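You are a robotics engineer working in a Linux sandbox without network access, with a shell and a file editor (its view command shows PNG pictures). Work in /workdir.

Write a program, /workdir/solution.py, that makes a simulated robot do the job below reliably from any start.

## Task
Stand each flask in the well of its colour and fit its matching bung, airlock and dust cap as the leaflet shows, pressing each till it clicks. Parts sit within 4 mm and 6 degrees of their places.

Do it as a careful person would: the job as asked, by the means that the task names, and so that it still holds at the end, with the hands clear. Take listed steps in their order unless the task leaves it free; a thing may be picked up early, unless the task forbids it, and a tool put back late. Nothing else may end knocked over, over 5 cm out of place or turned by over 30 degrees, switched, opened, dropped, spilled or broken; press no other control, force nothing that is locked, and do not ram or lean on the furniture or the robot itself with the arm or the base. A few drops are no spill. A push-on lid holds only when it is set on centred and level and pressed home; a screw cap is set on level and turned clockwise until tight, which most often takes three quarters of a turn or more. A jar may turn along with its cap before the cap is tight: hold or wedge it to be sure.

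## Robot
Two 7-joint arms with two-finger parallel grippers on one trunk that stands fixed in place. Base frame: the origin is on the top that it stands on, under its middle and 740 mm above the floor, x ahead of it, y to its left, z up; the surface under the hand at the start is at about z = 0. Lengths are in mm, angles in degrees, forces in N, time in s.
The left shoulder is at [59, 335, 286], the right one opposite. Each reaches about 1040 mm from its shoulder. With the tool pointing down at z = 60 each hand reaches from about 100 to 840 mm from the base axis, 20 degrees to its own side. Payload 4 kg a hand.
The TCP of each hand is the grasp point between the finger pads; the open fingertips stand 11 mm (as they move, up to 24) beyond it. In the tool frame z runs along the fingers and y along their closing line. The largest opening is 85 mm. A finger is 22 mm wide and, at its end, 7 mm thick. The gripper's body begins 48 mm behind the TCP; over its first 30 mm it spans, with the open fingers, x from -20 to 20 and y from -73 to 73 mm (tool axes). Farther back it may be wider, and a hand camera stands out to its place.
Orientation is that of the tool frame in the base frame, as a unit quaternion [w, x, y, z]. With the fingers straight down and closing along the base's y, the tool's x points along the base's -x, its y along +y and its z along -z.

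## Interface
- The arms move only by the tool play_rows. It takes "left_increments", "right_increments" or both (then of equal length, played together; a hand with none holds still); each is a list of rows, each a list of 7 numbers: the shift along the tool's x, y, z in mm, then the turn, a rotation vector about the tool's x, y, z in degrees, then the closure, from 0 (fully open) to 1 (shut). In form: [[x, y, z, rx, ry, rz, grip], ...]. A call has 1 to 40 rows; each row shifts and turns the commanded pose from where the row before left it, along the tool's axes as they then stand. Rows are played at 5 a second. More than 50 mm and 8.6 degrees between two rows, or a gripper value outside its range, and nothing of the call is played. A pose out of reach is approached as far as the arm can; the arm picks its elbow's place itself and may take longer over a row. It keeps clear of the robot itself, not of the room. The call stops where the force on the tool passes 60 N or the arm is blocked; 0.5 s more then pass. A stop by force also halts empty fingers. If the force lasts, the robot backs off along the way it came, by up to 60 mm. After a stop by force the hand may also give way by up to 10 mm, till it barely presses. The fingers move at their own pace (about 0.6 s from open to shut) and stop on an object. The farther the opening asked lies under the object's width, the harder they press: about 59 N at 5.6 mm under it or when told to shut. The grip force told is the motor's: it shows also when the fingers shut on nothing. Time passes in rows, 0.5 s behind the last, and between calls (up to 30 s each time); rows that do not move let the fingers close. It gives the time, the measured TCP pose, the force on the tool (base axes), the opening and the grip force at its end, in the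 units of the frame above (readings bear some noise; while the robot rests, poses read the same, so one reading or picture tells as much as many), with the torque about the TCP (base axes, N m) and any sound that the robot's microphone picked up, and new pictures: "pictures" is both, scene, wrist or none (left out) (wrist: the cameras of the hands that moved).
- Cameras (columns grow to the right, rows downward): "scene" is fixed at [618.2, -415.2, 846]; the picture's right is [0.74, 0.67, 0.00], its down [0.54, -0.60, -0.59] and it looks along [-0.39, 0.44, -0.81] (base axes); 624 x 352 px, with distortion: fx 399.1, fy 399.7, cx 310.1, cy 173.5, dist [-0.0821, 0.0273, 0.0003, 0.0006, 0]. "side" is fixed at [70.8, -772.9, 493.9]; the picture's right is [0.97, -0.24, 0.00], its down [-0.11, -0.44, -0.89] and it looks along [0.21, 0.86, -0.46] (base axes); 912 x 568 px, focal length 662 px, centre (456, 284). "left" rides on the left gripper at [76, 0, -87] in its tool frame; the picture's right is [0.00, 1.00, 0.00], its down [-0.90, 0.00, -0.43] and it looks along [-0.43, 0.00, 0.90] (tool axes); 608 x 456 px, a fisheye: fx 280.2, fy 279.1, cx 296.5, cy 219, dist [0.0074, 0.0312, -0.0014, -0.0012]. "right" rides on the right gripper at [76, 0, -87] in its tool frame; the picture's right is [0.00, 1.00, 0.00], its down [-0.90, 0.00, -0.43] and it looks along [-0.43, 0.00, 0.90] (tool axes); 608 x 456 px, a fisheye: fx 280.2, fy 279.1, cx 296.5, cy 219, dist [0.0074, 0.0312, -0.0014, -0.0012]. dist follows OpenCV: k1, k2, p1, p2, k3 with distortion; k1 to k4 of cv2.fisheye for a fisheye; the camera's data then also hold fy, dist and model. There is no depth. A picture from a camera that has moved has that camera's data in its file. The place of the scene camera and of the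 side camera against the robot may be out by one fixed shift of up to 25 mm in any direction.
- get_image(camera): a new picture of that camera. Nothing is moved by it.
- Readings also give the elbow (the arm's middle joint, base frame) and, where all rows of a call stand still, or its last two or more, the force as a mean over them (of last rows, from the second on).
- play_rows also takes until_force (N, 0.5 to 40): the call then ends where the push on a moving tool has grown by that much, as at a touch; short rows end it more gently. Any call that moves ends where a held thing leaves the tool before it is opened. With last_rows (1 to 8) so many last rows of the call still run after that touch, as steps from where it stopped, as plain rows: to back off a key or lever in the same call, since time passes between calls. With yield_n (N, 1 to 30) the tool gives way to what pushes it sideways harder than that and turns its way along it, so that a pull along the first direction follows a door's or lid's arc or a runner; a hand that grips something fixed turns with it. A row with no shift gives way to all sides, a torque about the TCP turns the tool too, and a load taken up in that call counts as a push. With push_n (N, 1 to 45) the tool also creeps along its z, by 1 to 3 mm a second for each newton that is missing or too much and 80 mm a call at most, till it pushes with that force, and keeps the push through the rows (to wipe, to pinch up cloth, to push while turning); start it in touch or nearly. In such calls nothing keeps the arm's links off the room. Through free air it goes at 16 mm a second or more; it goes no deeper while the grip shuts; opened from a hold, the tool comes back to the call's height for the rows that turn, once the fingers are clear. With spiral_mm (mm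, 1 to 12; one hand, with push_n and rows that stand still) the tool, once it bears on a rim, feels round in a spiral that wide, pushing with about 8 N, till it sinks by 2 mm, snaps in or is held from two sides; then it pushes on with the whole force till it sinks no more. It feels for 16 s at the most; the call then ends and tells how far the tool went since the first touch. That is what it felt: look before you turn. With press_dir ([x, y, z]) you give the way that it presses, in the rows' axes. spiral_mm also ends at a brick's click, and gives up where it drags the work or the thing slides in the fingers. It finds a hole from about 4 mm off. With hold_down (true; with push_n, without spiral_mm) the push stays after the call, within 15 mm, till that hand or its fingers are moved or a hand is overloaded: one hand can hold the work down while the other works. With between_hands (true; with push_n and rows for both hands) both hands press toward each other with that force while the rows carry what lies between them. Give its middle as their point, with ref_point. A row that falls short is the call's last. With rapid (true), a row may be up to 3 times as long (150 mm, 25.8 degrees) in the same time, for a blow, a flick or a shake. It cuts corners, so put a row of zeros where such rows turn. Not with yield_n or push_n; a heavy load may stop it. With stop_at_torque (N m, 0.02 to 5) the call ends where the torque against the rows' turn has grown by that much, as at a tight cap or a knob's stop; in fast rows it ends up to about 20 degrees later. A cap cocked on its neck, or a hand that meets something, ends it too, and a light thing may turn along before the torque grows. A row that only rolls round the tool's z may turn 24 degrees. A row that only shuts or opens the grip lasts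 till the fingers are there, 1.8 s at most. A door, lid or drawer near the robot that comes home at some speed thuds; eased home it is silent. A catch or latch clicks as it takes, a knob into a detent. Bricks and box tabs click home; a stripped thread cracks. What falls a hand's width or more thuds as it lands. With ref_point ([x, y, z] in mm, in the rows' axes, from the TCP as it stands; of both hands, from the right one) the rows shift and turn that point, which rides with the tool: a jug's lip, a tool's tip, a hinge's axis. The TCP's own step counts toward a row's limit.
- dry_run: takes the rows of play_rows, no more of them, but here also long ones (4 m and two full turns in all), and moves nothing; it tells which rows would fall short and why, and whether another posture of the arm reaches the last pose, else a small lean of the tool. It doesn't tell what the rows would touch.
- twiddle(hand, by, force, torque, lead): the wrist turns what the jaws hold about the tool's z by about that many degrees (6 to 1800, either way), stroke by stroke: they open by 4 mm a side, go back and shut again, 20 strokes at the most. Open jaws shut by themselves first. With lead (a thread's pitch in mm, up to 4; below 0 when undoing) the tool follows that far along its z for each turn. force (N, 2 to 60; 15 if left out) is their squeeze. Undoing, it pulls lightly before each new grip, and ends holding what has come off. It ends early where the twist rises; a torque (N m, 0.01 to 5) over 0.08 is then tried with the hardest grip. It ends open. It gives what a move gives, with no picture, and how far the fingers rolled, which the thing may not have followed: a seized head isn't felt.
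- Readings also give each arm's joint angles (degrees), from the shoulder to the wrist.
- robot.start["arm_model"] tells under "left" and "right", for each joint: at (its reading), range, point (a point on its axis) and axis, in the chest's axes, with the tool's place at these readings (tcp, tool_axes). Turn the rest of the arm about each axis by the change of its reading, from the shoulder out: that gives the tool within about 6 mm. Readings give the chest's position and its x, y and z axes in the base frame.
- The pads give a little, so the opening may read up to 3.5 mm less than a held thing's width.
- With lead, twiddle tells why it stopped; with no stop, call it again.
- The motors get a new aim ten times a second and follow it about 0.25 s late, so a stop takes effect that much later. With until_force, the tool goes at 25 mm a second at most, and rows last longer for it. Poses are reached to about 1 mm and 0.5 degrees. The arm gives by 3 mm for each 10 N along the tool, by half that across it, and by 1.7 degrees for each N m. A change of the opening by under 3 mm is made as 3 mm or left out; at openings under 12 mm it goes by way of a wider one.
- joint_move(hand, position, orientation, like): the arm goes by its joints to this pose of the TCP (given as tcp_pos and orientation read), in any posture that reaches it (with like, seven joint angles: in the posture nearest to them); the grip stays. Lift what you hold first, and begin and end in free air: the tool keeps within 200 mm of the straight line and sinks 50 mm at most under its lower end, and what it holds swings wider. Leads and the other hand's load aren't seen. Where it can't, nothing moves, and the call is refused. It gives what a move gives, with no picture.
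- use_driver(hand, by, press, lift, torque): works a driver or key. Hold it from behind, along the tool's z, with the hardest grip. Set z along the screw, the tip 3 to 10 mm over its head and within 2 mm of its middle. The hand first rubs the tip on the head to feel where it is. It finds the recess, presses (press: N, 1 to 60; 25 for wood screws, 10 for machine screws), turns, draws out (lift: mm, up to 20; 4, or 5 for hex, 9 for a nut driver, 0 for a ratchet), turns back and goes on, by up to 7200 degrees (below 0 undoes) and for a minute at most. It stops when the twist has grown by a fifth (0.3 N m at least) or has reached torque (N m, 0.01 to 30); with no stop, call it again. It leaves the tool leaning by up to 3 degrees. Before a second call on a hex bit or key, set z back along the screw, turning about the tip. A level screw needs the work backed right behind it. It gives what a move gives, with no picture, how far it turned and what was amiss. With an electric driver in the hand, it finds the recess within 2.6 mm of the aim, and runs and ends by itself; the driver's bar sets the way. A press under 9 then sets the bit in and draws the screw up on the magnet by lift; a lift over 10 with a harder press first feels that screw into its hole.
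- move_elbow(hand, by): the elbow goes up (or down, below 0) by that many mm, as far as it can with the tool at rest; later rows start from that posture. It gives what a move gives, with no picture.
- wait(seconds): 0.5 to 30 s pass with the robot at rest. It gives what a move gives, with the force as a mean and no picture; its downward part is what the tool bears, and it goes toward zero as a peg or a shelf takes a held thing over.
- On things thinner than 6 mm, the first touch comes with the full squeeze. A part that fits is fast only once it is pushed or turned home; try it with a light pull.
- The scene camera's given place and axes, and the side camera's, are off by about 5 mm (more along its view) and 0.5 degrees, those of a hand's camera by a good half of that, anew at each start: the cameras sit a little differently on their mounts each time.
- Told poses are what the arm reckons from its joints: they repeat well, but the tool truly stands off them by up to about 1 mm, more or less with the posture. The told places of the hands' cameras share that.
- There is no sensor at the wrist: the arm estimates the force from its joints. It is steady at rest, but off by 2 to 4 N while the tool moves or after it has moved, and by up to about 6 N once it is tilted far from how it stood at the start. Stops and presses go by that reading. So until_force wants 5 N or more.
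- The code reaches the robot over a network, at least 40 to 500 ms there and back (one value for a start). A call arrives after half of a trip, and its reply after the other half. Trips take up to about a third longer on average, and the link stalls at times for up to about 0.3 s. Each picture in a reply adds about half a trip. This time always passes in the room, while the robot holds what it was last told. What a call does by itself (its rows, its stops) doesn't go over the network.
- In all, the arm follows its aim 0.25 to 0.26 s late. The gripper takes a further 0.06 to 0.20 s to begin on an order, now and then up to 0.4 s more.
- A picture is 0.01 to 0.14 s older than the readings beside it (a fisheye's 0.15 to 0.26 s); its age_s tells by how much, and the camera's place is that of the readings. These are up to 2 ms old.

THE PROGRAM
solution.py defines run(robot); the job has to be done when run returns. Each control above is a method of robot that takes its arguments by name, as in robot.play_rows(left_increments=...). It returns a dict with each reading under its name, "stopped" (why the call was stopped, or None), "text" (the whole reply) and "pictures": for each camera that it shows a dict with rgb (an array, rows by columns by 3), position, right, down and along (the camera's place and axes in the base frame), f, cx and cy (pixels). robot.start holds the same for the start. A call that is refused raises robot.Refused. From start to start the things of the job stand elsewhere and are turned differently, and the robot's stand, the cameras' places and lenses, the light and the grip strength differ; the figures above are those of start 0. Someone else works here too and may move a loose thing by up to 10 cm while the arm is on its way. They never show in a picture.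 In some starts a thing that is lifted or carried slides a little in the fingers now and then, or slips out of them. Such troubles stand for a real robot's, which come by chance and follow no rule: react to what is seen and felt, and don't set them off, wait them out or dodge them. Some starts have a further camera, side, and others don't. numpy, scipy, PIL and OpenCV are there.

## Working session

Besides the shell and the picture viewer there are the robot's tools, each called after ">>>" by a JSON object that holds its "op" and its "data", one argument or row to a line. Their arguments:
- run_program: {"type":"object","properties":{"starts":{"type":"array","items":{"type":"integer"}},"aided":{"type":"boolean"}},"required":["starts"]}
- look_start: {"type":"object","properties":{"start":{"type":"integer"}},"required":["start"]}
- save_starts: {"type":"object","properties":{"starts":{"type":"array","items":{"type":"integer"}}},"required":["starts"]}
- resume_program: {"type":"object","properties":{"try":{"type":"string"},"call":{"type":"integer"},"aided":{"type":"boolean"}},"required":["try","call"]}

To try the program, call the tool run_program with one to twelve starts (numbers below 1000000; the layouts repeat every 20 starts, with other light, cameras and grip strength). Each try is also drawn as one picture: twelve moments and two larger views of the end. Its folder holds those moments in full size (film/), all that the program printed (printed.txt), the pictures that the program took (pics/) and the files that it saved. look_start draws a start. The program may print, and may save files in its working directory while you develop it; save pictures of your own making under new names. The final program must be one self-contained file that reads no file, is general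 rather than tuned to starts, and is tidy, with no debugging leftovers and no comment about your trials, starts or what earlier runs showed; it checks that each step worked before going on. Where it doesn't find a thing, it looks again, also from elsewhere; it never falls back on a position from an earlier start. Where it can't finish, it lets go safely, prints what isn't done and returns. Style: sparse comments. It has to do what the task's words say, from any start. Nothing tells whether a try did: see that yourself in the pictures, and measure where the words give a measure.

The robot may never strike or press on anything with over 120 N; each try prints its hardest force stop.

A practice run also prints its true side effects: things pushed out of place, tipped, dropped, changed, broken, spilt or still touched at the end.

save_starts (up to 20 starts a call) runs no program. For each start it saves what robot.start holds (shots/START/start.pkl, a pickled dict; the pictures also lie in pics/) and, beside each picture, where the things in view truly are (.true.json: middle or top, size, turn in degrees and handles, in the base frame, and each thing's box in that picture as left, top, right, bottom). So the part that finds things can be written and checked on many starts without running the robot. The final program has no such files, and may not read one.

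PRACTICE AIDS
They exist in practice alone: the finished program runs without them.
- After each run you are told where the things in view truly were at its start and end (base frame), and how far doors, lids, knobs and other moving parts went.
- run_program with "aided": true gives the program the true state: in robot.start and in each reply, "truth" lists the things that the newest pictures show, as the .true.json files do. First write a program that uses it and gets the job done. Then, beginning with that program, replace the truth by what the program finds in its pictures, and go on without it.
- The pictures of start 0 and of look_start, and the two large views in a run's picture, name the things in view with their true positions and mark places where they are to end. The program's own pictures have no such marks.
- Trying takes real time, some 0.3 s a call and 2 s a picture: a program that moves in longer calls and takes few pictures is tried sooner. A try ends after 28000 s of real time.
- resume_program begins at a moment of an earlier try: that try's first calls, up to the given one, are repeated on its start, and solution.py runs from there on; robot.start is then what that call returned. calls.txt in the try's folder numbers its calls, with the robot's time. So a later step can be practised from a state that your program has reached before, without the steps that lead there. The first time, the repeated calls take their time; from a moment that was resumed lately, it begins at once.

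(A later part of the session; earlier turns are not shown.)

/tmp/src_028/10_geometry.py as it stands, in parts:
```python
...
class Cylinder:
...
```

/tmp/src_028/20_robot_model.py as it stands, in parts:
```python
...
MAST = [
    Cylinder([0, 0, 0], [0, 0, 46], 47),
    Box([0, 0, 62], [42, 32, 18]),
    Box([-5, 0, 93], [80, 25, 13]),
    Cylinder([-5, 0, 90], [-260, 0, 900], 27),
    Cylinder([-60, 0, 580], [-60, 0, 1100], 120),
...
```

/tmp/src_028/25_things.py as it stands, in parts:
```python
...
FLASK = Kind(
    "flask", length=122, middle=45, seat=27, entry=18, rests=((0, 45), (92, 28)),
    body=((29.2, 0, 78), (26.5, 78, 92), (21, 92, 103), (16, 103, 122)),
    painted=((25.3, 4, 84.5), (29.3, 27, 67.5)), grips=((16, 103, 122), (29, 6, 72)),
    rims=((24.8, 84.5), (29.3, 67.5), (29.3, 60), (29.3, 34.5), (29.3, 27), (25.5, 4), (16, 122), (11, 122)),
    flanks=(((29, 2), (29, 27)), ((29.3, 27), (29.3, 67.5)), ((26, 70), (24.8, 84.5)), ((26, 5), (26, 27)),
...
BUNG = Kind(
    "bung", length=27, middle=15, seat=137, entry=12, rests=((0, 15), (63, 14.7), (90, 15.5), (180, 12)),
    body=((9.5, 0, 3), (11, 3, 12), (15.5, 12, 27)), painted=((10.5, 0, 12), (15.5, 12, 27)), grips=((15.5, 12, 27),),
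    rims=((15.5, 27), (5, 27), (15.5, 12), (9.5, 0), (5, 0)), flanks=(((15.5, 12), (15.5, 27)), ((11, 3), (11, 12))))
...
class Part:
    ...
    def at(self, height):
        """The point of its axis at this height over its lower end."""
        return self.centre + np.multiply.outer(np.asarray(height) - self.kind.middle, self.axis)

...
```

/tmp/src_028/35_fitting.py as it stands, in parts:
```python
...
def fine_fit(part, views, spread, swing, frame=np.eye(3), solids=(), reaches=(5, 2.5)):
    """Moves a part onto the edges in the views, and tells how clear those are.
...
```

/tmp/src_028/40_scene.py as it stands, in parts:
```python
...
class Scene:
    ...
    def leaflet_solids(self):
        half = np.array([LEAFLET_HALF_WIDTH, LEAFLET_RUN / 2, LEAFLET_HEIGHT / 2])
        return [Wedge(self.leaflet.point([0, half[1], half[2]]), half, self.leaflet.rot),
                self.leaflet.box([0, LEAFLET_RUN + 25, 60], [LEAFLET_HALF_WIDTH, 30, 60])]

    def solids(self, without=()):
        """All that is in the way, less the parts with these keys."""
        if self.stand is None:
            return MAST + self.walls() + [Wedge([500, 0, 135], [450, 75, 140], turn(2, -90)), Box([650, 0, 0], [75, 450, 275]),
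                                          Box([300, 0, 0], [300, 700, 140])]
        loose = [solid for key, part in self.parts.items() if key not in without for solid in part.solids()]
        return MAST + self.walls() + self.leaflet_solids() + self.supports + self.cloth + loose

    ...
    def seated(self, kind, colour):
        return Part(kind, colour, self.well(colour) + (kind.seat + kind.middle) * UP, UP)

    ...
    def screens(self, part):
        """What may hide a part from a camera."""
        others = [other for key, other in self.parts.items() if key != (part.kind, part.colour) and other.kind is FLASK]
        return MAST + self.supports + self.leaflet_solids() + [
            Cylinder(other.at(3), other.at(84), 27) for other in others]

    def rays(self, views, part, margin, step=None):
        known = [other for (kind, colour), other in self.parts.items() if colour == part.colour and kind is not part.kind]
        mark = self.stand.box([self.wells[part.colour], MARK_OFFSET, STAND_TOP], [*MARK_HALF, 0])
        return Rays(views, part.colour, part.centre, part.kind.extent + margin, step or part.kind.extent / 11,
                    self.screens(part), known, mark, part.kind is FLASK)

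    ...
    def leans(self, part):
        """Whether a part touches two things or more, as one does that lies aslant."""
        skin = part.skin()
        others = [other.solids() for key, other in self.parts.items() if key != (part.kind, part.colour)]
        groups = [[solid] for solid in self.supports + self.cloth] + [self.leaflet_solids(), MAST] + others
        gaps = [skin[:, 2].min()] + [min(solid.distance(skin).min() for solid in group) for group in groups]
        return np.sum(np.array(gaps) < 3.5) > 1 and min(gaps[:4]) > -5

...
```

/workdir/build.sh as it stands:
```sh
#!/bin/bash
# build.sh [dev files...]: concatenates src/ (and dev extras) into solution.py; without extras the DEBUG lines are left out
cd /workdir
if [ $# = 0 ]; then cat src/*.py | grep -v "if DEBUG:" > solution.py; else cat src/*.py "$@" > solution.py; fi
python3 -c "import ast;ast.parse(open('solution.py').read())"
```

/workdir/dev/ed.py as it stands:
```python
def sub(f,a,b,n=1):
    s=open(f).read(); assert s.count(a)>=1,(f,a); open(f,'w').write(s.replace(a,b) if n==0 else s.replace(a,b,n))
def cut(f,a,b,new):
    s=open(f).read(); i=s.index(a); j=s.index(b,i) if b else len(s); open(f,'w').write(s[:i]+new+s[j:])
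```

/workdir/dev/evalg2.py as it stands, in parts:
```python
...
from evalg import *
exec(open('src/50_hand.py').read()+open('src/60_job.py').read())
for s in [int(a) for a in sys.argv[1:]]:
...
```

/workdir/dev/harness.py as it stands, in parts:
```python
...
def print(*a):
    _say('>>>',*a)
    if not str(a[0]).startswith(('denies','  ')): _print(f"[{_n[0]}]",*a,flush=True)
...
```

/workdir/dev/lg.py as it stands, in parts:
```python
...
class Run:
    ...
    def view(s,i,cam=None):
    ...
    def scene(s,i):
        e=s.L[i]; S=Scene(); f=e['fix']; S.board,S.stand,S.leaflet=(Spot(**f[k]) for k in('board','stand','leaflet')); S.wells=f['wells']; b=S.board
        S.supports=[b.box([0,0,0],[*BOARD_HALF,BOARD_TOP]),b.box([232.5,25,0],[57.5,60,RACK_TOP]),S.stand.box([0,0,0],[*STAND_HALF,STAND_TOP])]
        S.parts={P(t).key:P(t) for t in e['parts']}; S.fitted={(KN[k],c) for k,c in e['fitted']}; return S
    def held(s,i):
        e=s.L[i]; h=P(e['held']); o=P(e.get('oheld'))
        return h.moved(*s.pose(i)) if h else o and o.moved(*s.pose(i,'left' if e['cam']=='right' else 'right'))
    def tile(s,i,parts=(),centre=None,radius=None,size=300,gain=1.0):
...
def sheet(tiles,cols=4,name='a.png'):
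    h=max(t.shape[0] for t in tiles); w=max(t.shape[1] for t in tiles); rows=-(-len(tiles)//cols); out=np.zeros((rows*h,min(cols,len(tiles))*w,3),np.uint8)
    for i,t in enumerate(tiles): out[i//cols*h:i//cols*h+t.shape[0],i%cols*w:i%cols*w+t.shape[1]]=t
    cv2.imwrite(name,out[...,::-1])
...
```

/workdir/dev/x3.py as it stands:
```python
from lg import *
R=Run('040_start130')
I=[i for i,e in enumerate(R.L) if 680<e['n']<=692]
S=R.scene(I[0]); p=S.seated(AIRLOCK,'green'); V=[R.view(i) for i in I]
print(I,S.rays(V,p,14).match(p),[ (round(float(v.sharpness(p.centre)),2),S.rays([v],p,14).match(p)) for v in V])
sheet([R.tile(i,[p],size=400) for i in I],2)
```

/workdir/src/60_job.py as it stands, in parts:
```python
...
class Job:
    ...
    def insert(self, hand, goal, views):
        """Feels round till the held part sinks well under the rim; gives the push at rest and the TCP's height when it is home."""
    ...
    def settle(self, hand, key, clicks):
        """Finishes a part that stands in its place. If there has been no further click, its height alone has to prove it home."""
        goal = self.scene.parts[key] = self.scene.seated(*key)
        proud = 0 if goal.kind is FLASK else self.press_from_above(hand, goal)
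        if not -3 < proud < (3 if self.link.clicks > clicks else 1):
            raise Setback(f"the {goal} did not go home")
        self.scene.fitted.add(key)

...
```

View /workdir/a.png

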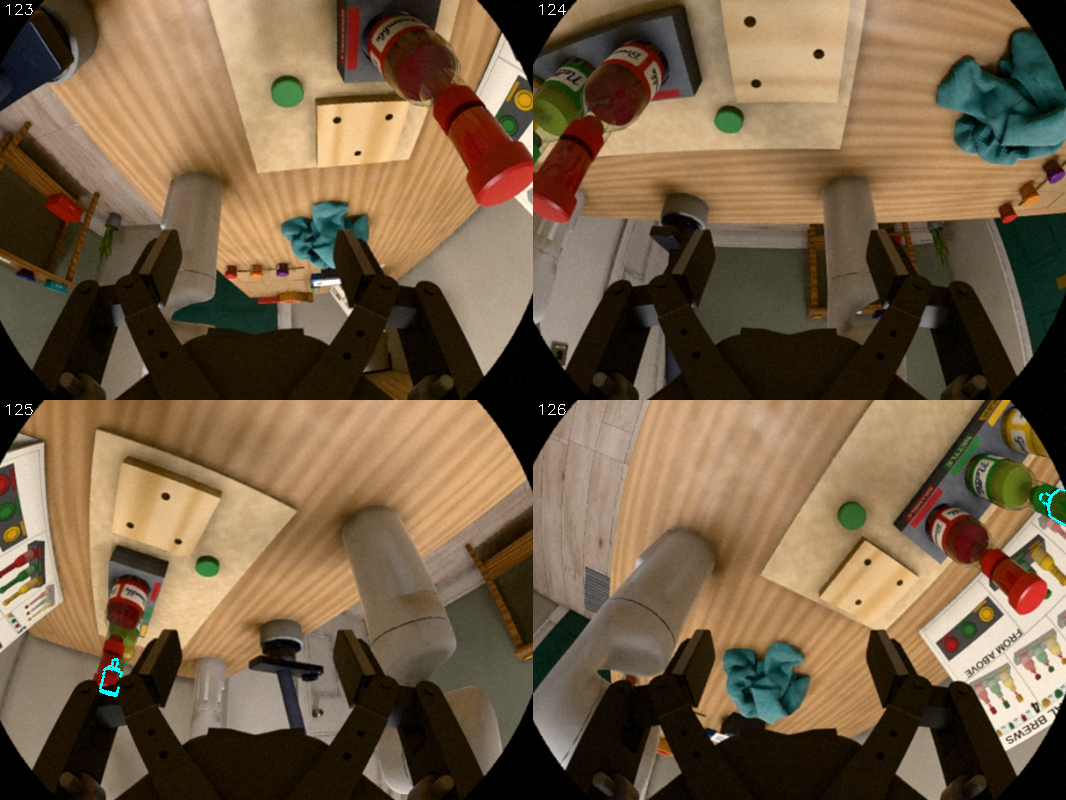

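```bash
cd /workdir; python3 - <<'EOF'
import sys; sys.path.insert(0,'dev')
from ed import *
cut('src/40_scene.py','        others = [other for key, other in self.parts.items() if key != (part.kind, part.colour) and other.kind is FLASK]','    def rays(self','''        flasks = [Cylinder(other.at(3), other.at(84), 27) for key, other in self.parts.items() if key != part.key and other.kind is FLASK]
        fittings = [solid for key, other in self.parts.items() if key in self.fitted and other.colour != part.colour and other.kind is not FLASK
                    for solid in other.solids()]
        return MAST + self.supports + self.leaflet_solids() + flasks + fittings

''')
sub('src/40_scene.py','if key != (part.kind, part.colour)]','if key != part.key]')
sub('src/60_job.py','clicks else 1):','clicks else 1.2):')
EOF
cd dev; python3 x3.py; cd ..; sed -n 110,200p src/35_fitting.py; cat dev/evalh.py | head -40
```

```text
[123, 124, 125, 126] (0.4806994368976152, 26.763341646791943) [(0.0, (0.0, 0.0)), (0.19, (0.0, 0.0)), (0.42, (0.21059789020070002, 8.861289536849085)), (0.16, (0.4431066975137376, 17.90205676683967))]
        radial = lean * unit(to_camera) + sign * np.sqrt(1 - lean ** 2) * np.cross(part.axis, unit(to_camera))
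        points.append(part.at(h0 + shares * (h1 - h0)) + np.outer(r0 + shares * (r1 - r0), radial))
        tangents.append(np.tile(((h1 - h0) * part.axis + (r1 - r0) * radial) / count * (lean < 1), (count, 1)))
        outward.append(np.tile(radial, (count, 1)))
    points, tangents, outward = np.vstack(points), np.vstack(tangents), np.vstack(outward)
    back = unit(view.origin - points)
    normals = np.cross(tangents, back)
    normals *= np.sign((normals * outward).sum(-1))[:, None]
    itself = [Cylinder(part.at(low), part.at(high), radius) for radius, low, high in kind.painted]
    way = points[:, None] + back[:, None] * np.array([1.5, 3, 5, 8, 12, 17, 23, 30, 40, 50, 65, 80])[:, None]
    sight = (np.min([solid.distance(way) for solid in itself], (0, 2)) > -0.3) & unhidden(view, points, solids)
    weights = norm(normals) * sight * view.sharpness(part.centre)
    return points[weights > 0.02], unit(normals[weights > 0.02]), weights[weights > 0.02]


class Edges:
    """For each wire point, how much the pictures look like an edge at offsets (mm) along its normal."""

    def __init__(self, views, part, reach, solids):
        self.step = 0.3 if reach < 4 else 0.5
        self.offsets = np.arange(-reach - 4, reach + 4, self.step)
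        rows = [np.zeros((0, 8 + len(self.offsets)))]
        for view in views:
            points, normals, weights = wires(view, part, solids) if view.sharpness(part.centre) > 0.1 else ([], [], [])
            if len(points) == 0:
                continue
            pixel = max(norm(part.centre - view.origin) / view.picture["f"], 0.15 * reach)
            own, rgb, seen = view.sample(points[:, None] + normals[:, None] * self.offsets[:, None], part.colour, "rgb", "seen")
            slope = ndimage.gaussian_filter1d(rgb, 0.6 * pixel / self.step, axis=1, order=1, mode="nearest") * pixel / self.step
            slope = norm(slope) / (norm(rgb) + 0.25)
            half = max(int(2.5 * pixel / self.step), 1)
            inner, outer = (ndimage.correlate1d(own, np.repeat(side, [half, 1, half]) / half, mode="nearest")
                            for side in ([1, 0, 0], [0, 0, 1]))
            gap = miss(part.kind, part.centre, part.axis, points, unit(points - view.origin))[:, None]
            suits = np.where(gap > 1, 0.5, np.where(gap > -1, np.maximum(inner - outer, 0), np.maximum(inner, outer)))
            floor = 0.7 if part.kind is FLASK else 0.25
            response = slope / (slope + 0.05) * (floor + (1 - floor) * suits)
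            weights = weights * (seen[:, :len(self.offsets) // 2].max(1) > 0.3)
            levers = np.radians(np.cross(points - part.centre, normals))
            rows.append(np.column_stack([normals, levers, weights, np.full(len(points), pixel), response]))
        rows = np.vstack(rows)
        self.slopes, self.weights, self.pixels, self.response = rows[:, :6], rows[:, 6], rows[:, 7], rows[:, 8:]

    def score(self, changes):
        """Summed response after small changes (..., shift and turn) of the pose."""
        cells = np.clip(np.rint((changes @ self.slopes.T - self.offsets[0]) / self.step), 0, len(self.offsets) - 1).astype(int)
        return self.response[np.arange(len(self.weights)), cells] @ self.weights

    def nearest(self, change):
        """How far the nearest edge lies from each point after a change, and how far to trust that."""
        now = found = self.slopes @ change
        for _ in range(2):
            window = np.exp(-0.5 * ((self.offsets - found[:, None]) / (1.3 * self.pixels[:, None])) ** 2)
            share = self.response ** 4 * window + 1e-12
            found = share @ self.offsets / share.sum(1)
        strength = (self.response * share).sum(1) / share.sum(1)
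        return found - now, self.weights * strength ** 2 / (1 + ((found - now) / self.pixels) ** 2) / (self.pixels ** 2 + 0.3)


def fine_fit(part, views, spread, swing, frame=np.eye(3), solids=(), reaches=(5, 2.5)):
    """Moves a part onto the edges in the views, and tells how clear those are.

    The guess holds to within spread (mm) and swing (degrees) along the frame's axes.
    """
    doubt = np.concatenate([np.broadcast_to(spread, 3), np.broadcast_to(swing, 3)]) + 1e-3
    both = np.kron(np.eye(2), frame)
    random, total, fit, clarity = np.random.default_rng(0), np.zeros(6), part, 0.0
    for reach in reaches:
        edges = Edges(views, fit, reach, solids)
        if edges.weights.sum() < 15:
            return part, 0.0
        edges.slopes = edges.slopes @ both
        scale = np.minimum(doubt, np.repeat([reach / 2, np.degrees(reach / part.kind.extent) / 1.5], 3))
        best = np.zeros((1, 6))
        for shrink in (1, 0.6, 0.35, 0.2):
            tries = np.vstack([best, best[random.integers(len(best), size=300)] + random.normal(size=(300, 6)) * scale * shrink])
            best = tries[np.argsort(0.5 * (((total + tries) / doubt) ** 2).sum(-1) - edges.score(tries))[:10]]
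        change = best[0]
        for _ in range(4):
            errors, weights = edges.nearest(change)
            change = change + np.linalg.solve(edges.slopes.T * weights @ edges.slopes + np.diag(doubt ** -2.0),
                                              edges.slopes.T @ (weights * errors) - (total + change) / doubt ** 2)
        total, clarity = total + change, edges.score(change) / edges.weights.sum()
        shift, twist = (both @ change).reshape(2, 3)
        fit = replace(fit, centre=fit.centre + shift, axis=rotvec(np.radians(twist)) @ fit.axis)
    return fit, float(clarity)


"""in-hand fit from disturbed guesses: evalh.py runglob..."""
from lg import *
import types
E=collections.defaultdict(list); rnd=np.random.default_rng(0)
for d in sorted(sum([glob.glob(f'runs/{a}*') for a in sys.argv[1:] if a[0]!='-'],[])):
    R=Run(d[5:])
    for i in range(len(R.L)-1):
        a,b=R.L[i],R.L[i+1]
        if b['n']!=a['n']+1 or a['cam']==b['cam'] or not(a['held'] or a['oheld']) or not b['truth']: continue
        name='left' if (a['held'] is not None)==(a['cam']=='left') else 'right'
        g=P(a['held'] or a['oheld']); pos,rot=R.pose(i,name); S=R.scene(i); V=[R.view(i),R.view(i+1)]; own=int(a['cam']!=name)
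        if g.kind is FLASK: continue
        h=g.moved(pos,rot); T=[t for t in b['truth'] if t['name'].endswith(g.kind.name)]
        goal=S.seated(*g.key)
        if not T or norm(h.centre-goal.centre)>35: continue
        t=min(T,key=lambda t:norm(h.at(g.kind.length/2)-t['centre']))
        if norm(h.at(g.kind.length/2)-t['centre'])>12: continue
        base=S.seated(KINDS[KINDS.index(g.kind)-1],g.colour)
        tb=min(b['truth'],key=lambda t:norm(base.at(base.kind.length/2)-t['centre']))
        g=replace(g,centre=g.centre+((t['centre']-h.at(g.kind.length/2))@rot)*[1,0,1])
        g=replace(g,centre=g.centre+heading(rnd.uniform(0,360))[[0,2,1]]*rnd.uniform(0.5,4))
        for tag,v1,v2 in (('both',V,V),('own',[V[own]],[V[own]])):
            hand=types.SimpleNamespace(held=g.moved(pos,rot),rot=rot,position=pos,grasp=Grasp(g,0,0)); J=types.SimpleNamespace(scene=S)
            Job.check_grasp(J,hand,v1); f=hand.held=hand.grasp.part.moved(pos,rot); hand.pose_for=lambda x:x
            aim=Job.aim(J,hand,v2,goal).centre-goal.centre
            e=f.at(g.kind.length/2)-t['centre']; eb=base.at(base.kind.length/2)+aim-tb['centre']
            E[g.kind.name,tag].append([norm(e[:2]),norm(eb[:2]),norm((e-eb)[:2]),abs((e-eb)[2]),abs(angle_between(f.axis,UP)-t['tilt']),*(e@rot),*((e-eb)@rot)])
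np.set_printoptions(precision=2,suppress=True)
for k,v in E.items(): print(str(k).ljust(28),len(v),'rms',np.sqrt(np.mean(np.square(v),0))[:5],'max',np.max(v,axis=0)[:5],'bias',np.mean(v,0)[5:],'>2mm',np.mean(np.array(v)[:,2]>2).round(2))
```

```bash
cd /workdir/dev; export OMP_NUM_THREADS=1; time python3 evalh.py 040_start12 040_start133 | grep both; cp ../src/40_scene.py /tmp/new40.py; cp /tmp/src_028/40_scene.py ../src/40_scene.py;  python3 evalh.py 040_start12 040_start133 | grep both; cp /tmp/new40.py ../src/40_scene.py; sed -n '/\[39[0-9] /,/\[44[0-9] /p' ../runs/040_start133/dbg.txt | cut -c1-170
```

```text
('bung', 'both')             15 rms [1.19 1.14 1.22 0.71 0.34] max [2.18 3.1  2.43 1.62 0.52] bias [ 0.02  0.06 -0.4   0.01 -0.21  0.17] >2mm 0.13
('airlock', 'both')          20 rms [1.58 1.7  2.27 0.9  0.71] max [3.27 3.58 4.44 1.84 1.86] bias [ 0.2   0.61 -0.48  0.49  0.92 -1.16] >2mm 0.3
('dust cap', 'both')         15 rms [0.89 1.11 1.2  0.93 0.77] max [1.54 2.1  2.33 2.2  1.66] bias [-0.27  0.34 -0.22 -0.26  0.05 -0.47] >2mm 0.07
('bung', 'both')             15 rms [1.19 1.14 1.22 0.71 0.34] max [2.18 3.1  2.43 1.62 0.52] bias [ 0.02  0.06 -0.4   0.01 -0.21  0.17] >2mm 0.13
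('airlock', 'both')          20 rms [1.58 1.7  2.27 0.9  0.71] max [3.27 3.58 4.44 1.84 1.86] bias [ 0.2   0.61 -0.48  0.49  0.92 -1.16] >2mm 0.3
('dust cap', 'both')         15 rms [0.89 1.11 1.2  0.93 0.77] max [1.54 2.1  2.33 2.2  1.66] bias [-0.27  0.34 -0.22 -0.26  0.05 -0.47] >2mm 0.07
[395 810s] >>>   grasp scores [0.52, 0.48]
[395 810s]   held #78 w29.9 f28.2 [339.7  96.5 252.1] t0 err [-0.3 -1.5 -0.9] t0 change [ 0.6  0.7 -2.3] 0.3 deg flask at [1.3 0. ]
[395 810s] >>> denies yellow bung 0.81
[395 810s] >>>   aim [2.8 2.5 1.3]
[399 816s] >>>   grasp scores [0.52, 0.48]
[399 816s]   held #80 w29.9 f28.3 [342.4 100.  204.7] t1 err [-0.6 -2.  -1.3] t0 change [ 0.  -0.1 -0. ] 0.5 deg flask at [1.3 0. ]
[399 816s] >>>   aim [2.4 2.1 1.1]
[403 823s]     lower True to [ 0.1 -0.1 14.4] F [-2.5  0.   0.6]
[406 824s] >>>   grasp scores [0.53, 0.49]
[406 824s]   held #82 w29.5 f28.1 [342.1 100.  204.4] t0 err [-0.9 -2.  -0.6] t1 change [ 0.1 -0.  -0.2] 0.3 deg flask at [1.3 0. ]
[406 824s] >>>   aim [2.3 2.  1.1]
[410 831s]     lower True to [ 0.  -0.3 14.1] F [-2.5  0.1  2.4]
[413 832s] >>>   grasp scores [0.54, 0.49]
[413 832s]   held #84 w29.5 f28.3 [341.6  99.9 204.9] t0 err [-0.4 -1.1 -1.1] t1 change [ 0.5 -0.   0.1] 0.0 deg flask at [1.3 0. ]
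[413 832s] >>>   aim [2.3 2.  1. ]
[418 841s]     lower True to [ 2.  -0.  13.9] F [-0.8  0.4  1.5]
[421 842s] >>>   grasp scores [0.53, 0.49]
[421 842s]   held #86 w29.5 f28.3 [343.7 100.  205.1] t0 err [-0.3 -1.  -0.9] t0 change [-0.1  0.   0. ] 0.1 deg flask at [1.3 0. ]
[421 842s] >>>   aim [2.3 2.1 0.9]
[424 848s]     lower True to [-2.2 -0.  13.9] F [-1.8  0.8  0. ]
[427 850s] >>>   grasp scores [0.54, 0.5]
[427 850s]   held #88 w29.5 f28.4 [339.5  99.8 205.2] t0 err [-0.5 -2.2 -0.8] t1 change [-0.1  0.2 -0.2] 0.1 deg flask at [1.3 1. ]
[427 850s] >>>   aim [2.4 1.9 0.9]
[430 855s]     lower True to [ 1.8  2.  14.3] F [-3.3 -0.8  1.6]
[433 857s] >>>   grasp scores [0.55, 0.5]
[433 857s]   held #90 w29.5 f28.1 [343.6 102.3 204.9] t0 err [-0.4 -1.7 -1.1] t0 change [ 0.2 -0.1  0.2] 0.5 deg flask at [1.3 1. ]
[433 857s] >>>   aim [2.4 2.1 0.8]
[438 866s]     lower True to [-1.9 -3.1 -0.9] F [-3.  -1.9  6.1]
[443 873s]    ! play_rows snap 
real	0m31.343s
user	0m28.676s
sys	0m2.580s
```

```bash
cd /workdir/dev; cat > x3.py <<'EOF'
from lg import *
T=[]
for name,i0 in (('040_start133',80),('040_start128',86)):
  R=Run(name)
  for i in (i0,i0+1):
    S=R.scene(i); h=R.held(i); b=S.seated(BUNG,h.colour)
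    V=[R.view(i0),R.view(i0+1)]
    fit=fine_fit(b, V, (1.5, 1.5, 0.7), (0.4, 0.4, 0), solids=S.screens(b) + h.solids(), reaches=(3, 1.5))[0]
    print(name,i,R.L[i]['cam'],R.L[i]['mount'].round(2),(R.view(i).origin-h.centre).round(),(fit.centre-b.centre).round(1))
    T.append(R.tile(i,[h,fit],centre=h.at(10),radius=60,size=450))
sheet(T,2)
EOF
python3 x3.py
```

```text
040_start133 80 left [-3.22  3.06  0.06 -0.08 -0.06 -0.23] [ 90. 162. 111.] [2.4 2.1 1.1]
040_start133 81 right [ 0.83  0.18 -3.89 -0.06  0.   -0.24] [ 54. -91. -73.] [2.4 2.1 1.1]
040_start128 86 left [-1.85  1.53 -2.41 -0.17 -0.46  0.25] [  20.   75. -101.] [ 0.5 -2.4  0.7]
040_start128 87 right [ 0.75 -0.24  1.   -0.02 -0.35  0.47] [ 105. -181.   56.] [ 0.5 -2.4  0.7]
```

View /workdir/a.png

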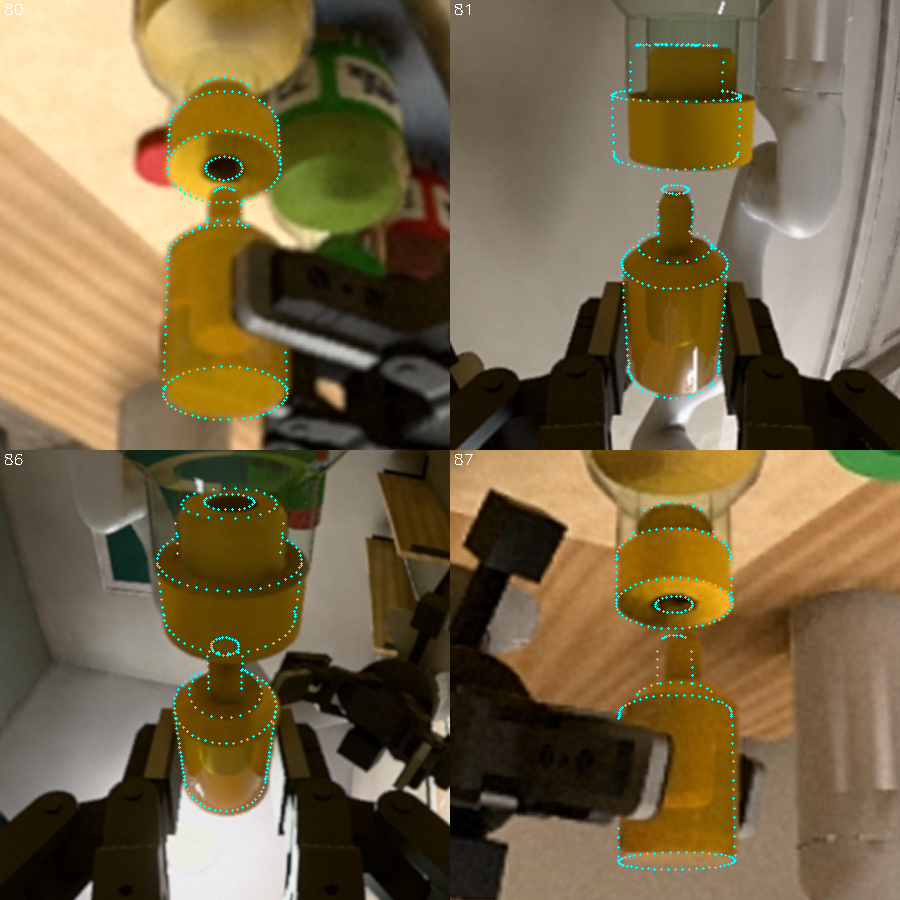

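```bash
cd /workdir && ./build.sh && wc -l solution.py src/*.py && python3 -c "import ast;ast.parse(open('solution.py').read())" && ls runs | tail -20
```

```text
  1989 solution.py
   158 src/10_geometry.py
   223 src/20_robot_model.py
   115 src/25_things.py
    79 src/30_vision.py
   197 src/35_fitting.py
   385 src/40_scene.py
   181 src/45_planning.py
   215 src/50_hand.py
   445 src/60_job.py
  3987 total
036_start125
036_start137
037_start117
038_start117
039_start126
039_start127
039_start128
039_start129
039_start130
039_start132
039_start133
039_start91
040_start126
040_start127
040_start128
040_start129
040_start130
040_start132
040_start133
040_start91
```

```bash
cd /workdir && cat src/60_job.py
```

```text
# ---------------------------------------------------------------- the job

SURVEY = ((400, 280, 260, 0), (300, 330, 250, 90), (200, 250, 250, 180), (330, 40, 230, 270), (330, 40, 230, 150), (330, 40, 230, 30))
SIGHT = unit([-0.26, 0, 0.97])
SEARCH = [np.zeros(3)] * 2 + [radius * heading(yaw) for radius, yaws in ((2.5, (0, 180, 60, 240, 120, 300)), (5, (0, 180, 90, 270)))
                              for yaw in yaws]
SQUEEZE = 6.5
AWKWARD = 22.0   # cost of a grasp beyond which moving the part first is considered
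TRIES, MISHAPS = 8, 45


def viewpoints(point, distances, slopes, rolls):
    """Poses of a tool whose camera looks at a point from all round, and the camera's place in each."""
    yaw, distance, slope, roll = grid(np.arange(0, 360, 20), distances, slopes, rolls).T
    rays = heading(yaw, 90 + slope)
    rots = frame_along(rays) @ turn(2, roll) @ frame_along(SIGHT).T
    eyes = point - distance[:, None] * rays
    return eyes - rots @ CAMERA_IN_TOOL, rots, eyes


def blocked(eyes, targets, solids, start=40.0, margin=8.0):
    """For each camera place, the share of the targets that solids hide from it; a line of sight starts this far from its target."""
    lines = eyes[:, None] - targets
    steps = np.geomspace(start, norm(lines), 24, axis=-1)[..., None]
    return (clearance(solids, targets[:, None] + unit(lines)[:, :, None] * steps, 0.0, most=10) < margin).mean(1)


class Job:
    def __init__(self, robot):
        self.link = Link(robot)
        self.hands = left, right = Hand(self.link, "left"), Hand(self.link, "right")
        left.other, right.other = right, left
        self.scene = Scene()
        self.tries = collections.Counter()
        self.failed = collections.defaultdict(list)
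        self.surveys = 0
        self.random = np.random.default_rng(0)
        self.unsure = None   # the place of the part last worked on, till that has worked

    # looking

    def make_room(self, hand):
        try:
            hand.other.park(self.scene.solids())
        except NoWay:
            hand.park(self.scene.solids())
            hand.other.park(self.scene.solids())

    def go(self, hand, posture):
        self.make_room(hand)
        hand.travel(posture, self.scene.solids())

    def survey(self):
        """Views of the whole table from both hands, from other places each time."""
        views, random, stray = [], self.random, min(self.surveys, 1)
        self.surveys += 1
        for hand in sorted(self.hands, key=lambda hand: hand.position[2] + 100 * hand.arm.side):
            self.make_room(hand)
            hand.grip(FULL_OPENING)
            for x, y, z, yaw in SURVEY:
                position = [x, hand.arm.side * y + 30, z] + stray * random.uniform(-1, 1, 3) * [50, 70, 0]
                rot = tool_down(hand.arm.side * yaw + stray * random.uniform(-30, 30), stray * random.uniform(0, 20))
                if hand.visit(position + np.outer((0, 50, 90), UP), rot[None], self.scene.solids(), np.array([0, 100, 200])):
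                    views.append(hand.look())
        return views

    def look_at(self, hand, point, distance, count, slope=50):
        """Views of a point from different sides."""
        self.make_room(hand)
        hand.grip(FULL_OPENING)
        positions, rots, eyes = viewpoints(point, [distance], slope + np.array([-5, 15, 35]), [180])
        things = [solid for solid in self.scene.solids() if solid.distance(point[None])[0] > 0]
        costs = 80 * blocked(eyes, point[None], things + hand.arm.column + hand.other.arm.column)
        costs += np.abs(angle_between(eyes - point, UP) - 90 + slope) + self.random.uniform(0, 15, len(eyes))
        views = []
        for _ in range(count):
            if hand.visit(positions, rots, self.scene.solids(), costs):
                views.append(hand.look())
                costs += 4 * np.maximum(50 - angle_between(eyes - point, views[-1].origin - point), 0)
        return views

    def watch(self, hand, goal):
        """Brings the other hand's camera to where it sees the held part and its goal from the side."""
        held, watcher = hand.held, hand.other
        targets = np.array([held.at(0), held.centre, goal.at(0) + (goal.kind.entry + 2) * UP, goal.centre + goal.kind.entry * UP])
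        point, distance = targets.mean(0), 150 + 1.8 * goal.kind.extent
        positions, rots, eyes = viewpoints(point, (distance, distance + 60), (15, 30, 45), (0, 90, 180, 270))
        rays = unit(point - eyes)
        costs = 500 * blocked(eyes, targets, self.scene.solids() + hand.bulk()) + 0.7 * norm(eyes - point)
        lower_rim = held.at(0) + goal.kind.body[0][0] * heading(np.arange(0, 360, 30))
        costs += 150 * blocked(eyes + held.centre - targets[-1], lower_rim, hand.fingers(), 3, 0)
        costs += 250 * np.abs(np.abs(rays @ hand.rot[:, 1]) - 0.7) + 100 * np.abs(rays[:, 2] + 0.4)
        path = hand.arm.shifted(hand.posture, np.outer((0, -HOVER / 2, -HOVER - 10), UP))
        swept = [solid for posture in path[np.isfinite(path).all(1)] for solid in hand.arm.solids(posture, hand.balls(), 20)]
        watcher.grip(FULL_OPENING)
        watcher.visit(positions, rots, self.scene.solids(), costs, swept)

    def look_with_both(self):
        return [hand.look() for hand in self.hands]

    def take_stock(self, near):
        """Finds the loose parts anew: those near a place, or all of them."""
        scene = self.scene
        if near is not None:
            views = self.look_at(self.hands[int(near[1] < 0)], near * [1, 1, 0] + 25 * UP, 330, 4)
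            scene.forget(views, near, 130)
            scene.find_parts(views)
            if not scene.missing():
                return
        views, settled = [], False
        for _ in range(3):
            views += self.survey()
            if not settled and scene.find_fixtures(views):
                scene.forget(views, np.zeros(3), np.inf)
                settled = True
            if settled:
                scene.find_parts(views)
                if not scene.missing():
                    return
        if not settled:
            raise Setback("the stand did not show")

    def inspect(self, hand, key):
        """Takes a close look at a loose part; gives the views."""
        scene, part = self.scene, self.scene.parts[key]
        views = self.look_at(hand, part.centre, 150 + 1.7 * part.kind.extent, 2 if scene.rests(part) and self.tries[key] < 2 else 3)
        if len(views) < 2:
            return views
        found, score = max(scene.best_pose(views, part), scene.identify(views, part.colour, [part.kind], part.centre), key=lambda fit: fit[1])
        if DEBUG: print("   seed", round(float(score), 2))
        if score < (0.3 if part.kind is FLASK else 0.4) - 0.04 * min(scene.doubts(part), 2):
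            scene.mirages.append(part)
            raise Setback(f"the {part} is not where it was")
        scene.parts[key] = found
        return views

    def check_grasp(self, hand, views):
        """Measures how the part sits between the fingers, if both cameras have it in sight."""
        part = hand.held
        if min(view.sharpness(part.centre) for view in views) < 0.3:
            return
        rays, screens, fits = self.scene.rays(views, part, 18, part.kind.extent / 20), self.scene.screens(part), []
        slipped = rough_fit(rays, part, np.array([5, 0.5, 5]), (0, 12, 0), hand.rot)
        for guess, swing, trust in ((part, 0.05 * part.kind.extent, 1.0), (slipped, 5, 0.92)):
            fit, clarity = fine_fit(guess, views, (3, 1, 3), (0.5, swing, 0.5), hand.rot, screens, reaches=(3, 1.5))
            fits.append((trust * np.sqrt(clarity) * rays.match(fit)[0], fit))
        score, fit = max(fits, key=lambda entry: entry[0])
        if DEBUG: print("  grasp scores", [round(float(s), 2) for s, _ in fits])
        if score > 0.2:
            hand.grasp = replace(hand.grasp, part=fit.seen_from(hand.position, hand.rot))

    def aim(self, hand, views, goal):
        """The pose in which the held part is at its goal, from where the views show what it goes into."""
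        scene = self.scene
        if goal.kind is FLASK:
            offset = scene.stand_offset(views)
        else:
            base = scene.seated(KINDS[KINDS.index(goal.kind) - 1], goal.colour)
            fit = fine_fit(base, views, (1.5, 1.5, 0.7), (0.4, 0.4, 0), solids=scene.screens(base) + hand.held.solids(), reaches=(3, 1.5))[0]
            offset = fit.at(base.kind.length) - base.at(base.kind.length)
        if DEBUG: print("  aim", offset.round(1))
        return hand.pose_for(replace(goal, centre=goal.centre + offset))

    # handling

    def pick(self, hand, stance, key, views):
        scene, planned = self.scene, self.scene.parts[key]
        self.failed[key].append((stance.position, stance.rot))
        hand.grip(stance.opening)
        self.go(hand, stance.posture)
        view = hand.look()
        if scene.denies([view], planned):
            raise Setback(f"the {planned} is not where it was")
        part = scene.parts[key] = scene.refined(views + [view], planned)
        if norm(part.centre - planned.centre) > 4 or angle_between(part.axis, planned.axis) > 8:
            raise Setback(f"the {planned} has shifted")
        rot = least_turn(planned.axis, part.axis) @ stance.rot
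        position = part.centre - rot @ stance.grasp.part.centre
        hand.come_down(position, rot)
        hand.reach(position, rot, within=0.8)
        hand.grip(stance.grasp.width - SQUEEZE)
        if not hand.holds() or hand.opening > stance.grasp.width + 2.5:
            hand.grip(stance.opening)
            raise Setback(f"the fingers missed the {part}")
        grasp, held = stance.grasp, part.seen_from(hand.position, hand.rot)
        hand.grasp = replace(grasp, part=replace(held, centre=np.where([1, 0, 1], held.centre, grasp.part.centre),
                                                 axis=grasp.part.axis.round() if grasp.endwise else grasp.part.axis))
        del scene.parts[key]
        hand.shift(HOVER * UP)

    def hover(self, hand, goal, stance=None):
        """Brings the held part over a goal; gives the stance there and the views."""
        for _ in range(3):
            stance = stance or Planner(self.scene, goal, self.hands).placing(hand, goal)
            if stance is None:
                break
            self.go(hand, stance.posture)
            self.watch(hand, goal)
            views = self.look_with_both()
            self.check_grasp(hand, views)
            now, planned = hand.grasp.part, stance.grasp.part
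            if norm((now.centre - planned.centre)[::2]) < 3.5 and angle_between(now.axis, planned.axis) < 6:
                return stance, views
            stance = None
        raise Setback(f"the {goal} sits badly in the fingers")

    def release(self, hand, stance, part):
        hand.grasp = None
        hand.grip(stance.opening)
        self.scene.parts[part.key] = part
        hand.shift(HOVER * UP)

    def set_down(self, hand, goal, stance=None):
        stance = self.hover(hand, goal, stance)[0]
        position, rot = hand.pose_for(goal)
        hand.come_down(position + 12 * UP, rot)
        rest = hand.push
        hand.lower(18, 6, step=2)
        hand.ease(rest)
        self.release(hand, stance, goal)

    def insert(self, hand, goal, views):
        """Feels round till the held part sinks well under the rim; gives the push at rest and the TCP's height when it is home."""
        entry = goal.kind.entry
        above = (entry + 6) * UP
        home, rot = self.aim(hand, views, goal)
        hand.come_down(home + above + 4 * UP, rot)
        offsets, touches, clicks = list(SEARCH), [], self.link.clicks
        while offsets:
            offset, views = offsets.pop(0), self.look_with_both()
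            self.check_grasp(hand, views)
            home, rot = self.aim(hand, views, goal)
            hand.reach(home + offset + above, rot)
            rest = hand.push
            hand.lower(above[2] + 4, 6)
            touches.append((hand.position[2] - home[2], offset))
            rim = np.clip(max(height for height, _ in touches), entry, entry + 4.5)
            if touches[-1][0] < rim - 0.52 * entry or self.link.clicks > clicks:
                return rest, home[2]
            offsets[:0] = [offset for height, offset in touches if height < rim - 0.52 * entry][:1]
            touches = [touch for touch in touches if touch[0] >= rim - 0.52 * entry]
            hand.shift((home + above + 4 - hand.position) * UP)
        self.unsure = None
        raise Setback(f"the {goal} did not go in")

    def press_from_above(self, hand, part):
        """Presses a part firmly with the tips of the shut fingers; gives how far it then stands proud."""
        self.make_room(hand)
        hand.grip(0)
        top = part.at(part.kind.length) + fingertip_reach(0) * UP
        if not hand.visit((top + 45 * UP)[None], tool_down(np.arange(0, 360, 30)), self.scene.solids()):
            raise NoWay(f"no clear way to the top of the {part}")
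        hand.reach(top + 20 * UP, hand.rot)
        rest = hand.push
        hand.lower(24, 6)
        hand.press(rest, top[2] - 4)
        proud = hand.position[2] - top[2]
        if DEBUG: print("  proof", round(hand.position[2] - top[2], 1))
        hand.shift(50 * UP)
        return proud

    def fit(self, hand, stance, goal):
        scene = self.scene
        stance, views = self.hover(hand, goal, stance)
        if goal.kind is not FLASK and scene.denies(views, scene.seated(KINDS[KINDS.index(goal.kind) - 1], goal.colour)):
            self.unsure = None
            raise Setback(f"what takes the {goal} is not in its place")
        clicks = self.link.clicks
        rest, height = self.insert(hand, goal, views)
        if goal.kind is FLASK:
            hand.lower(hand.position[2] - height + 11, 6)
            hand.ease(rest)
            if hand.position[2] < height - 8:
                self.unsure = None
                raise Setback(f"there is no well under the {goal}")
            home = hand.position[2] < height + 5
        else:
            hand.grasp = None   # from here on it must not be carried off again
            hand.grip(0)
            hand.press(rest, height - 4, clicks + 1)
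            home = self.link.clicks > clicks
        self.release(hand, stance, goal)
        self.unsure = goal.centre
        if scene.denies(self.look_with_both(), goal):
            raise Setback(f"the {goal} did not stay in its place")
        if home:
            self.settle(hand, goal.key, clicks)

    def settle(self, hand, key, clicks):
        """Finishes a part that stands in its place. If there has been no further click, its height alone has to prove it home."""
        goal = self.scene.parts[key] = self.scene.seated(*key)
        proud = 0 if goal.kind is FLASK else self.press_from_above(hand, goal)
        if not -3 < proud < (3 if self.link.clicks > clicks else 1.2):
            raise Setback(f"the {goal} did not go home")
        self.scene.fitted.add(key)

    # deciding

    def direct_plan(self, part, hands):
        planner = Planner(self.scene, part, hands, self.failed[part.key])
        return None if planner.buried() else planner.best(fitting_grasps(part.kind), self.scene.seated(*part.key))

    def moving_plan(self, part, hands):
        """A plan to move a part to where it can be taken well, and that pose; or None."""
        planner = Planner(self.scene, part, hands, self.failed[part.key])
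        if not planner.can_take():
            return None
        for berth in self.scene.berths(part):
            plan = planner.best(grasps_of(part.kind), berth)
            if plan is not None and self.direct_plan(berth, self.hands) is not None:
                return plan, berth
        return None

    def hindrances(self, part):
        """The loose parts that keep a part from being taken, the nearest first."""
        beside = [other for key, other in self.scene.parts.items()
                  if key not in self.scene.fitted and other is not part and self.tries[key] < 3 and norm(other.centre - part.centre) < 150]
        if beside and Planner(self.scene, part, self.hands, gone=[other.key for other in beside]).can_take():
            yield from sorted(beside, key=lambda other: norm(other.centre - part.centre))

    def choose(self, keys):
        """The next part to handle and the hand for it: one that can be fitted, else one to move out of a tight spot."""
        parts = sorted((self.scene.parts[key] for key in keys), key=lambda part: (self.tries[part.key], part.axis[2]))
        for part in parts:
            if self.scene.sits(part, 10):
                return part.key, self.hands[int(part.centre[1] < 0)], True
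        for part in parts:
            plan = self.direct_plan(part, self.hands)
            if plan is not None:
                return part.key, plan[0], True
        for part in itertools.chain(parts, *map(self.hindrances, parts)):
            plan = self.moving_plan(part, self.hands)
            if plan is not None:
                return part.key, plan[0][0], part.key in keys
        return parts[0].key, self.hands[int(parts[0].centre[1] < 0)], True

    def handle(self, key, hand, due):
        views = self.inspect(hand, key)
        part = self.scene.parts[key]
        if due and self.scene.sits(part):
            return self.settle(hand, key, self.link.clicks)
        direct = (self.direct_plan(part, [hand]) or self.direct_plan(part, [hand.other])) if due else None
        moving = self.moving_plan(part, self.hands) if direct is None or direct[1].cost > AWKWARD else None
        if moving and (direct is None or moving[0][1].cost < direct[1].cost - 5):
            (hand, take, place), berth = moving
            self.pick(hand, take, key, views)
            self.set_down(hand, berth, place)
        elif direct:
            hand, take, place = direct
            self.pick(hand, take, key, views)
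            self.fit(hand, place, self.scene.seated(*key))
        else:
            raise Setback(f"there is no way to take the {part}")

    def due(self):
        """The parts of the earliest step that is still open and can be worked on."""
        scene = self.scene
        for under, kind in zip((None, *KINDS), KINDS):
            keys = [(kind, colour) for colour in COLOURS if (kind, colour) not in scene.fitted and (kind, colour) in scene.parts
                    and self.tries[kind, colour] < TRIES and (under is None or (under, colour) in scene.fitted)]
            if keys:
                return keys
        return []

    def put_away(self, hand):
        """Sets down what a hand holds: well placed if it can, else as it is on the nearest free ground."""
        planner = Planner(self.scene, hand.held, self.hands)
        berths = list(self.scene.berths(hand.held))
        for berth in berths:
            stance = planner.placing(hand, berth)
            if stance is not None:
                with contextlib.suppress(Setback):
                    return self.set_down(hand, berth, stance)
                break
        if hand.grasp is None or not hand.holds():
            return
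        spots = np.unique([berth.centre * [1, 1, 0] + 200 * UP for berth in berths], axis=0).reshape(-1, 1, 3)
        rots = turn(2, np.arange(0, 360, 30)) @ least_turn(hand.rot[:, 2], -UP) @ hand.rot
        with contextlib.suppress(NoWay):
            self.make_room(hand)
        hand.visit(spots - rots @ hand.grasp.part.centre, rots, self.scene.solids())
        rest = hand.push
        any(hand.lower(150, 6, step=5) for _ in range(4))
        hand.ease(rest)
        self.unsure = hand.held.centre
        hand.grasp = None
        hand.grip(hand.opening + 12)
        hand.shift(HOVER * UP)

    def let_go(self):
        """Frees the hands and raises them."""
        for hand in self.hands:
            if not hand.holds():
                hand.grasp = None
            elif hand.grasp is None:
                hand.grip(hand.opening + 12)
            if hand.position[2] < 290:
                hand.shift(min(60, 290 - hand.position[2]) * UP)
            if hand.grasp is not None:
                self.put_away(hand)

    def all_in_place(self):
        """Looks the stand over; what is gone from its place counts as loose again."""
        middle = self.scene.stand.point([0, 0, 150])
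        views = self.look_at(self.hands[int(middle[1] < 0)], middle, 300, 3, slope=35)
        self.scene.forget(views, middle, 0)
        return not self.scene.missing()

    def step(self):
        key, hand, due = self.choose(self.due())
        self.tries[key] += 1
        self.unsure = self.scene.parts[key].centre
        self.handle(key, hand, due)
        self.unsure = None

    def work(self):
        rounds = 0
        for _ in range(MISHAPS):
            try:
                self.let_go()
                self.take_stock(self.unsure)
                while self.due():
                    self.step()
                rounds += 1
                if self.all_in_place() or rounds == 3:
                    return
            except Setback as setback:
                print(f"{setback}; looking again")

    def finish(self):
        with contextlib.suppress(Setback):
            self.let_go()
        for hand in self.hands:
            with contextlib.suppress(Setback):
                hand.park(self.scene.solids())
        undone = [f"{colour} {kind.name}" for kind in KINDS for colour in COLOURS if (kind, colour) not in self.scene.fitted]
        print("Not done: " + ", ".join(undone) if undone else "All parts are fitted.")


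def run(robot):
    job = Job(robot)
    try:
        job.work()
    finally:
        job.finish()
```

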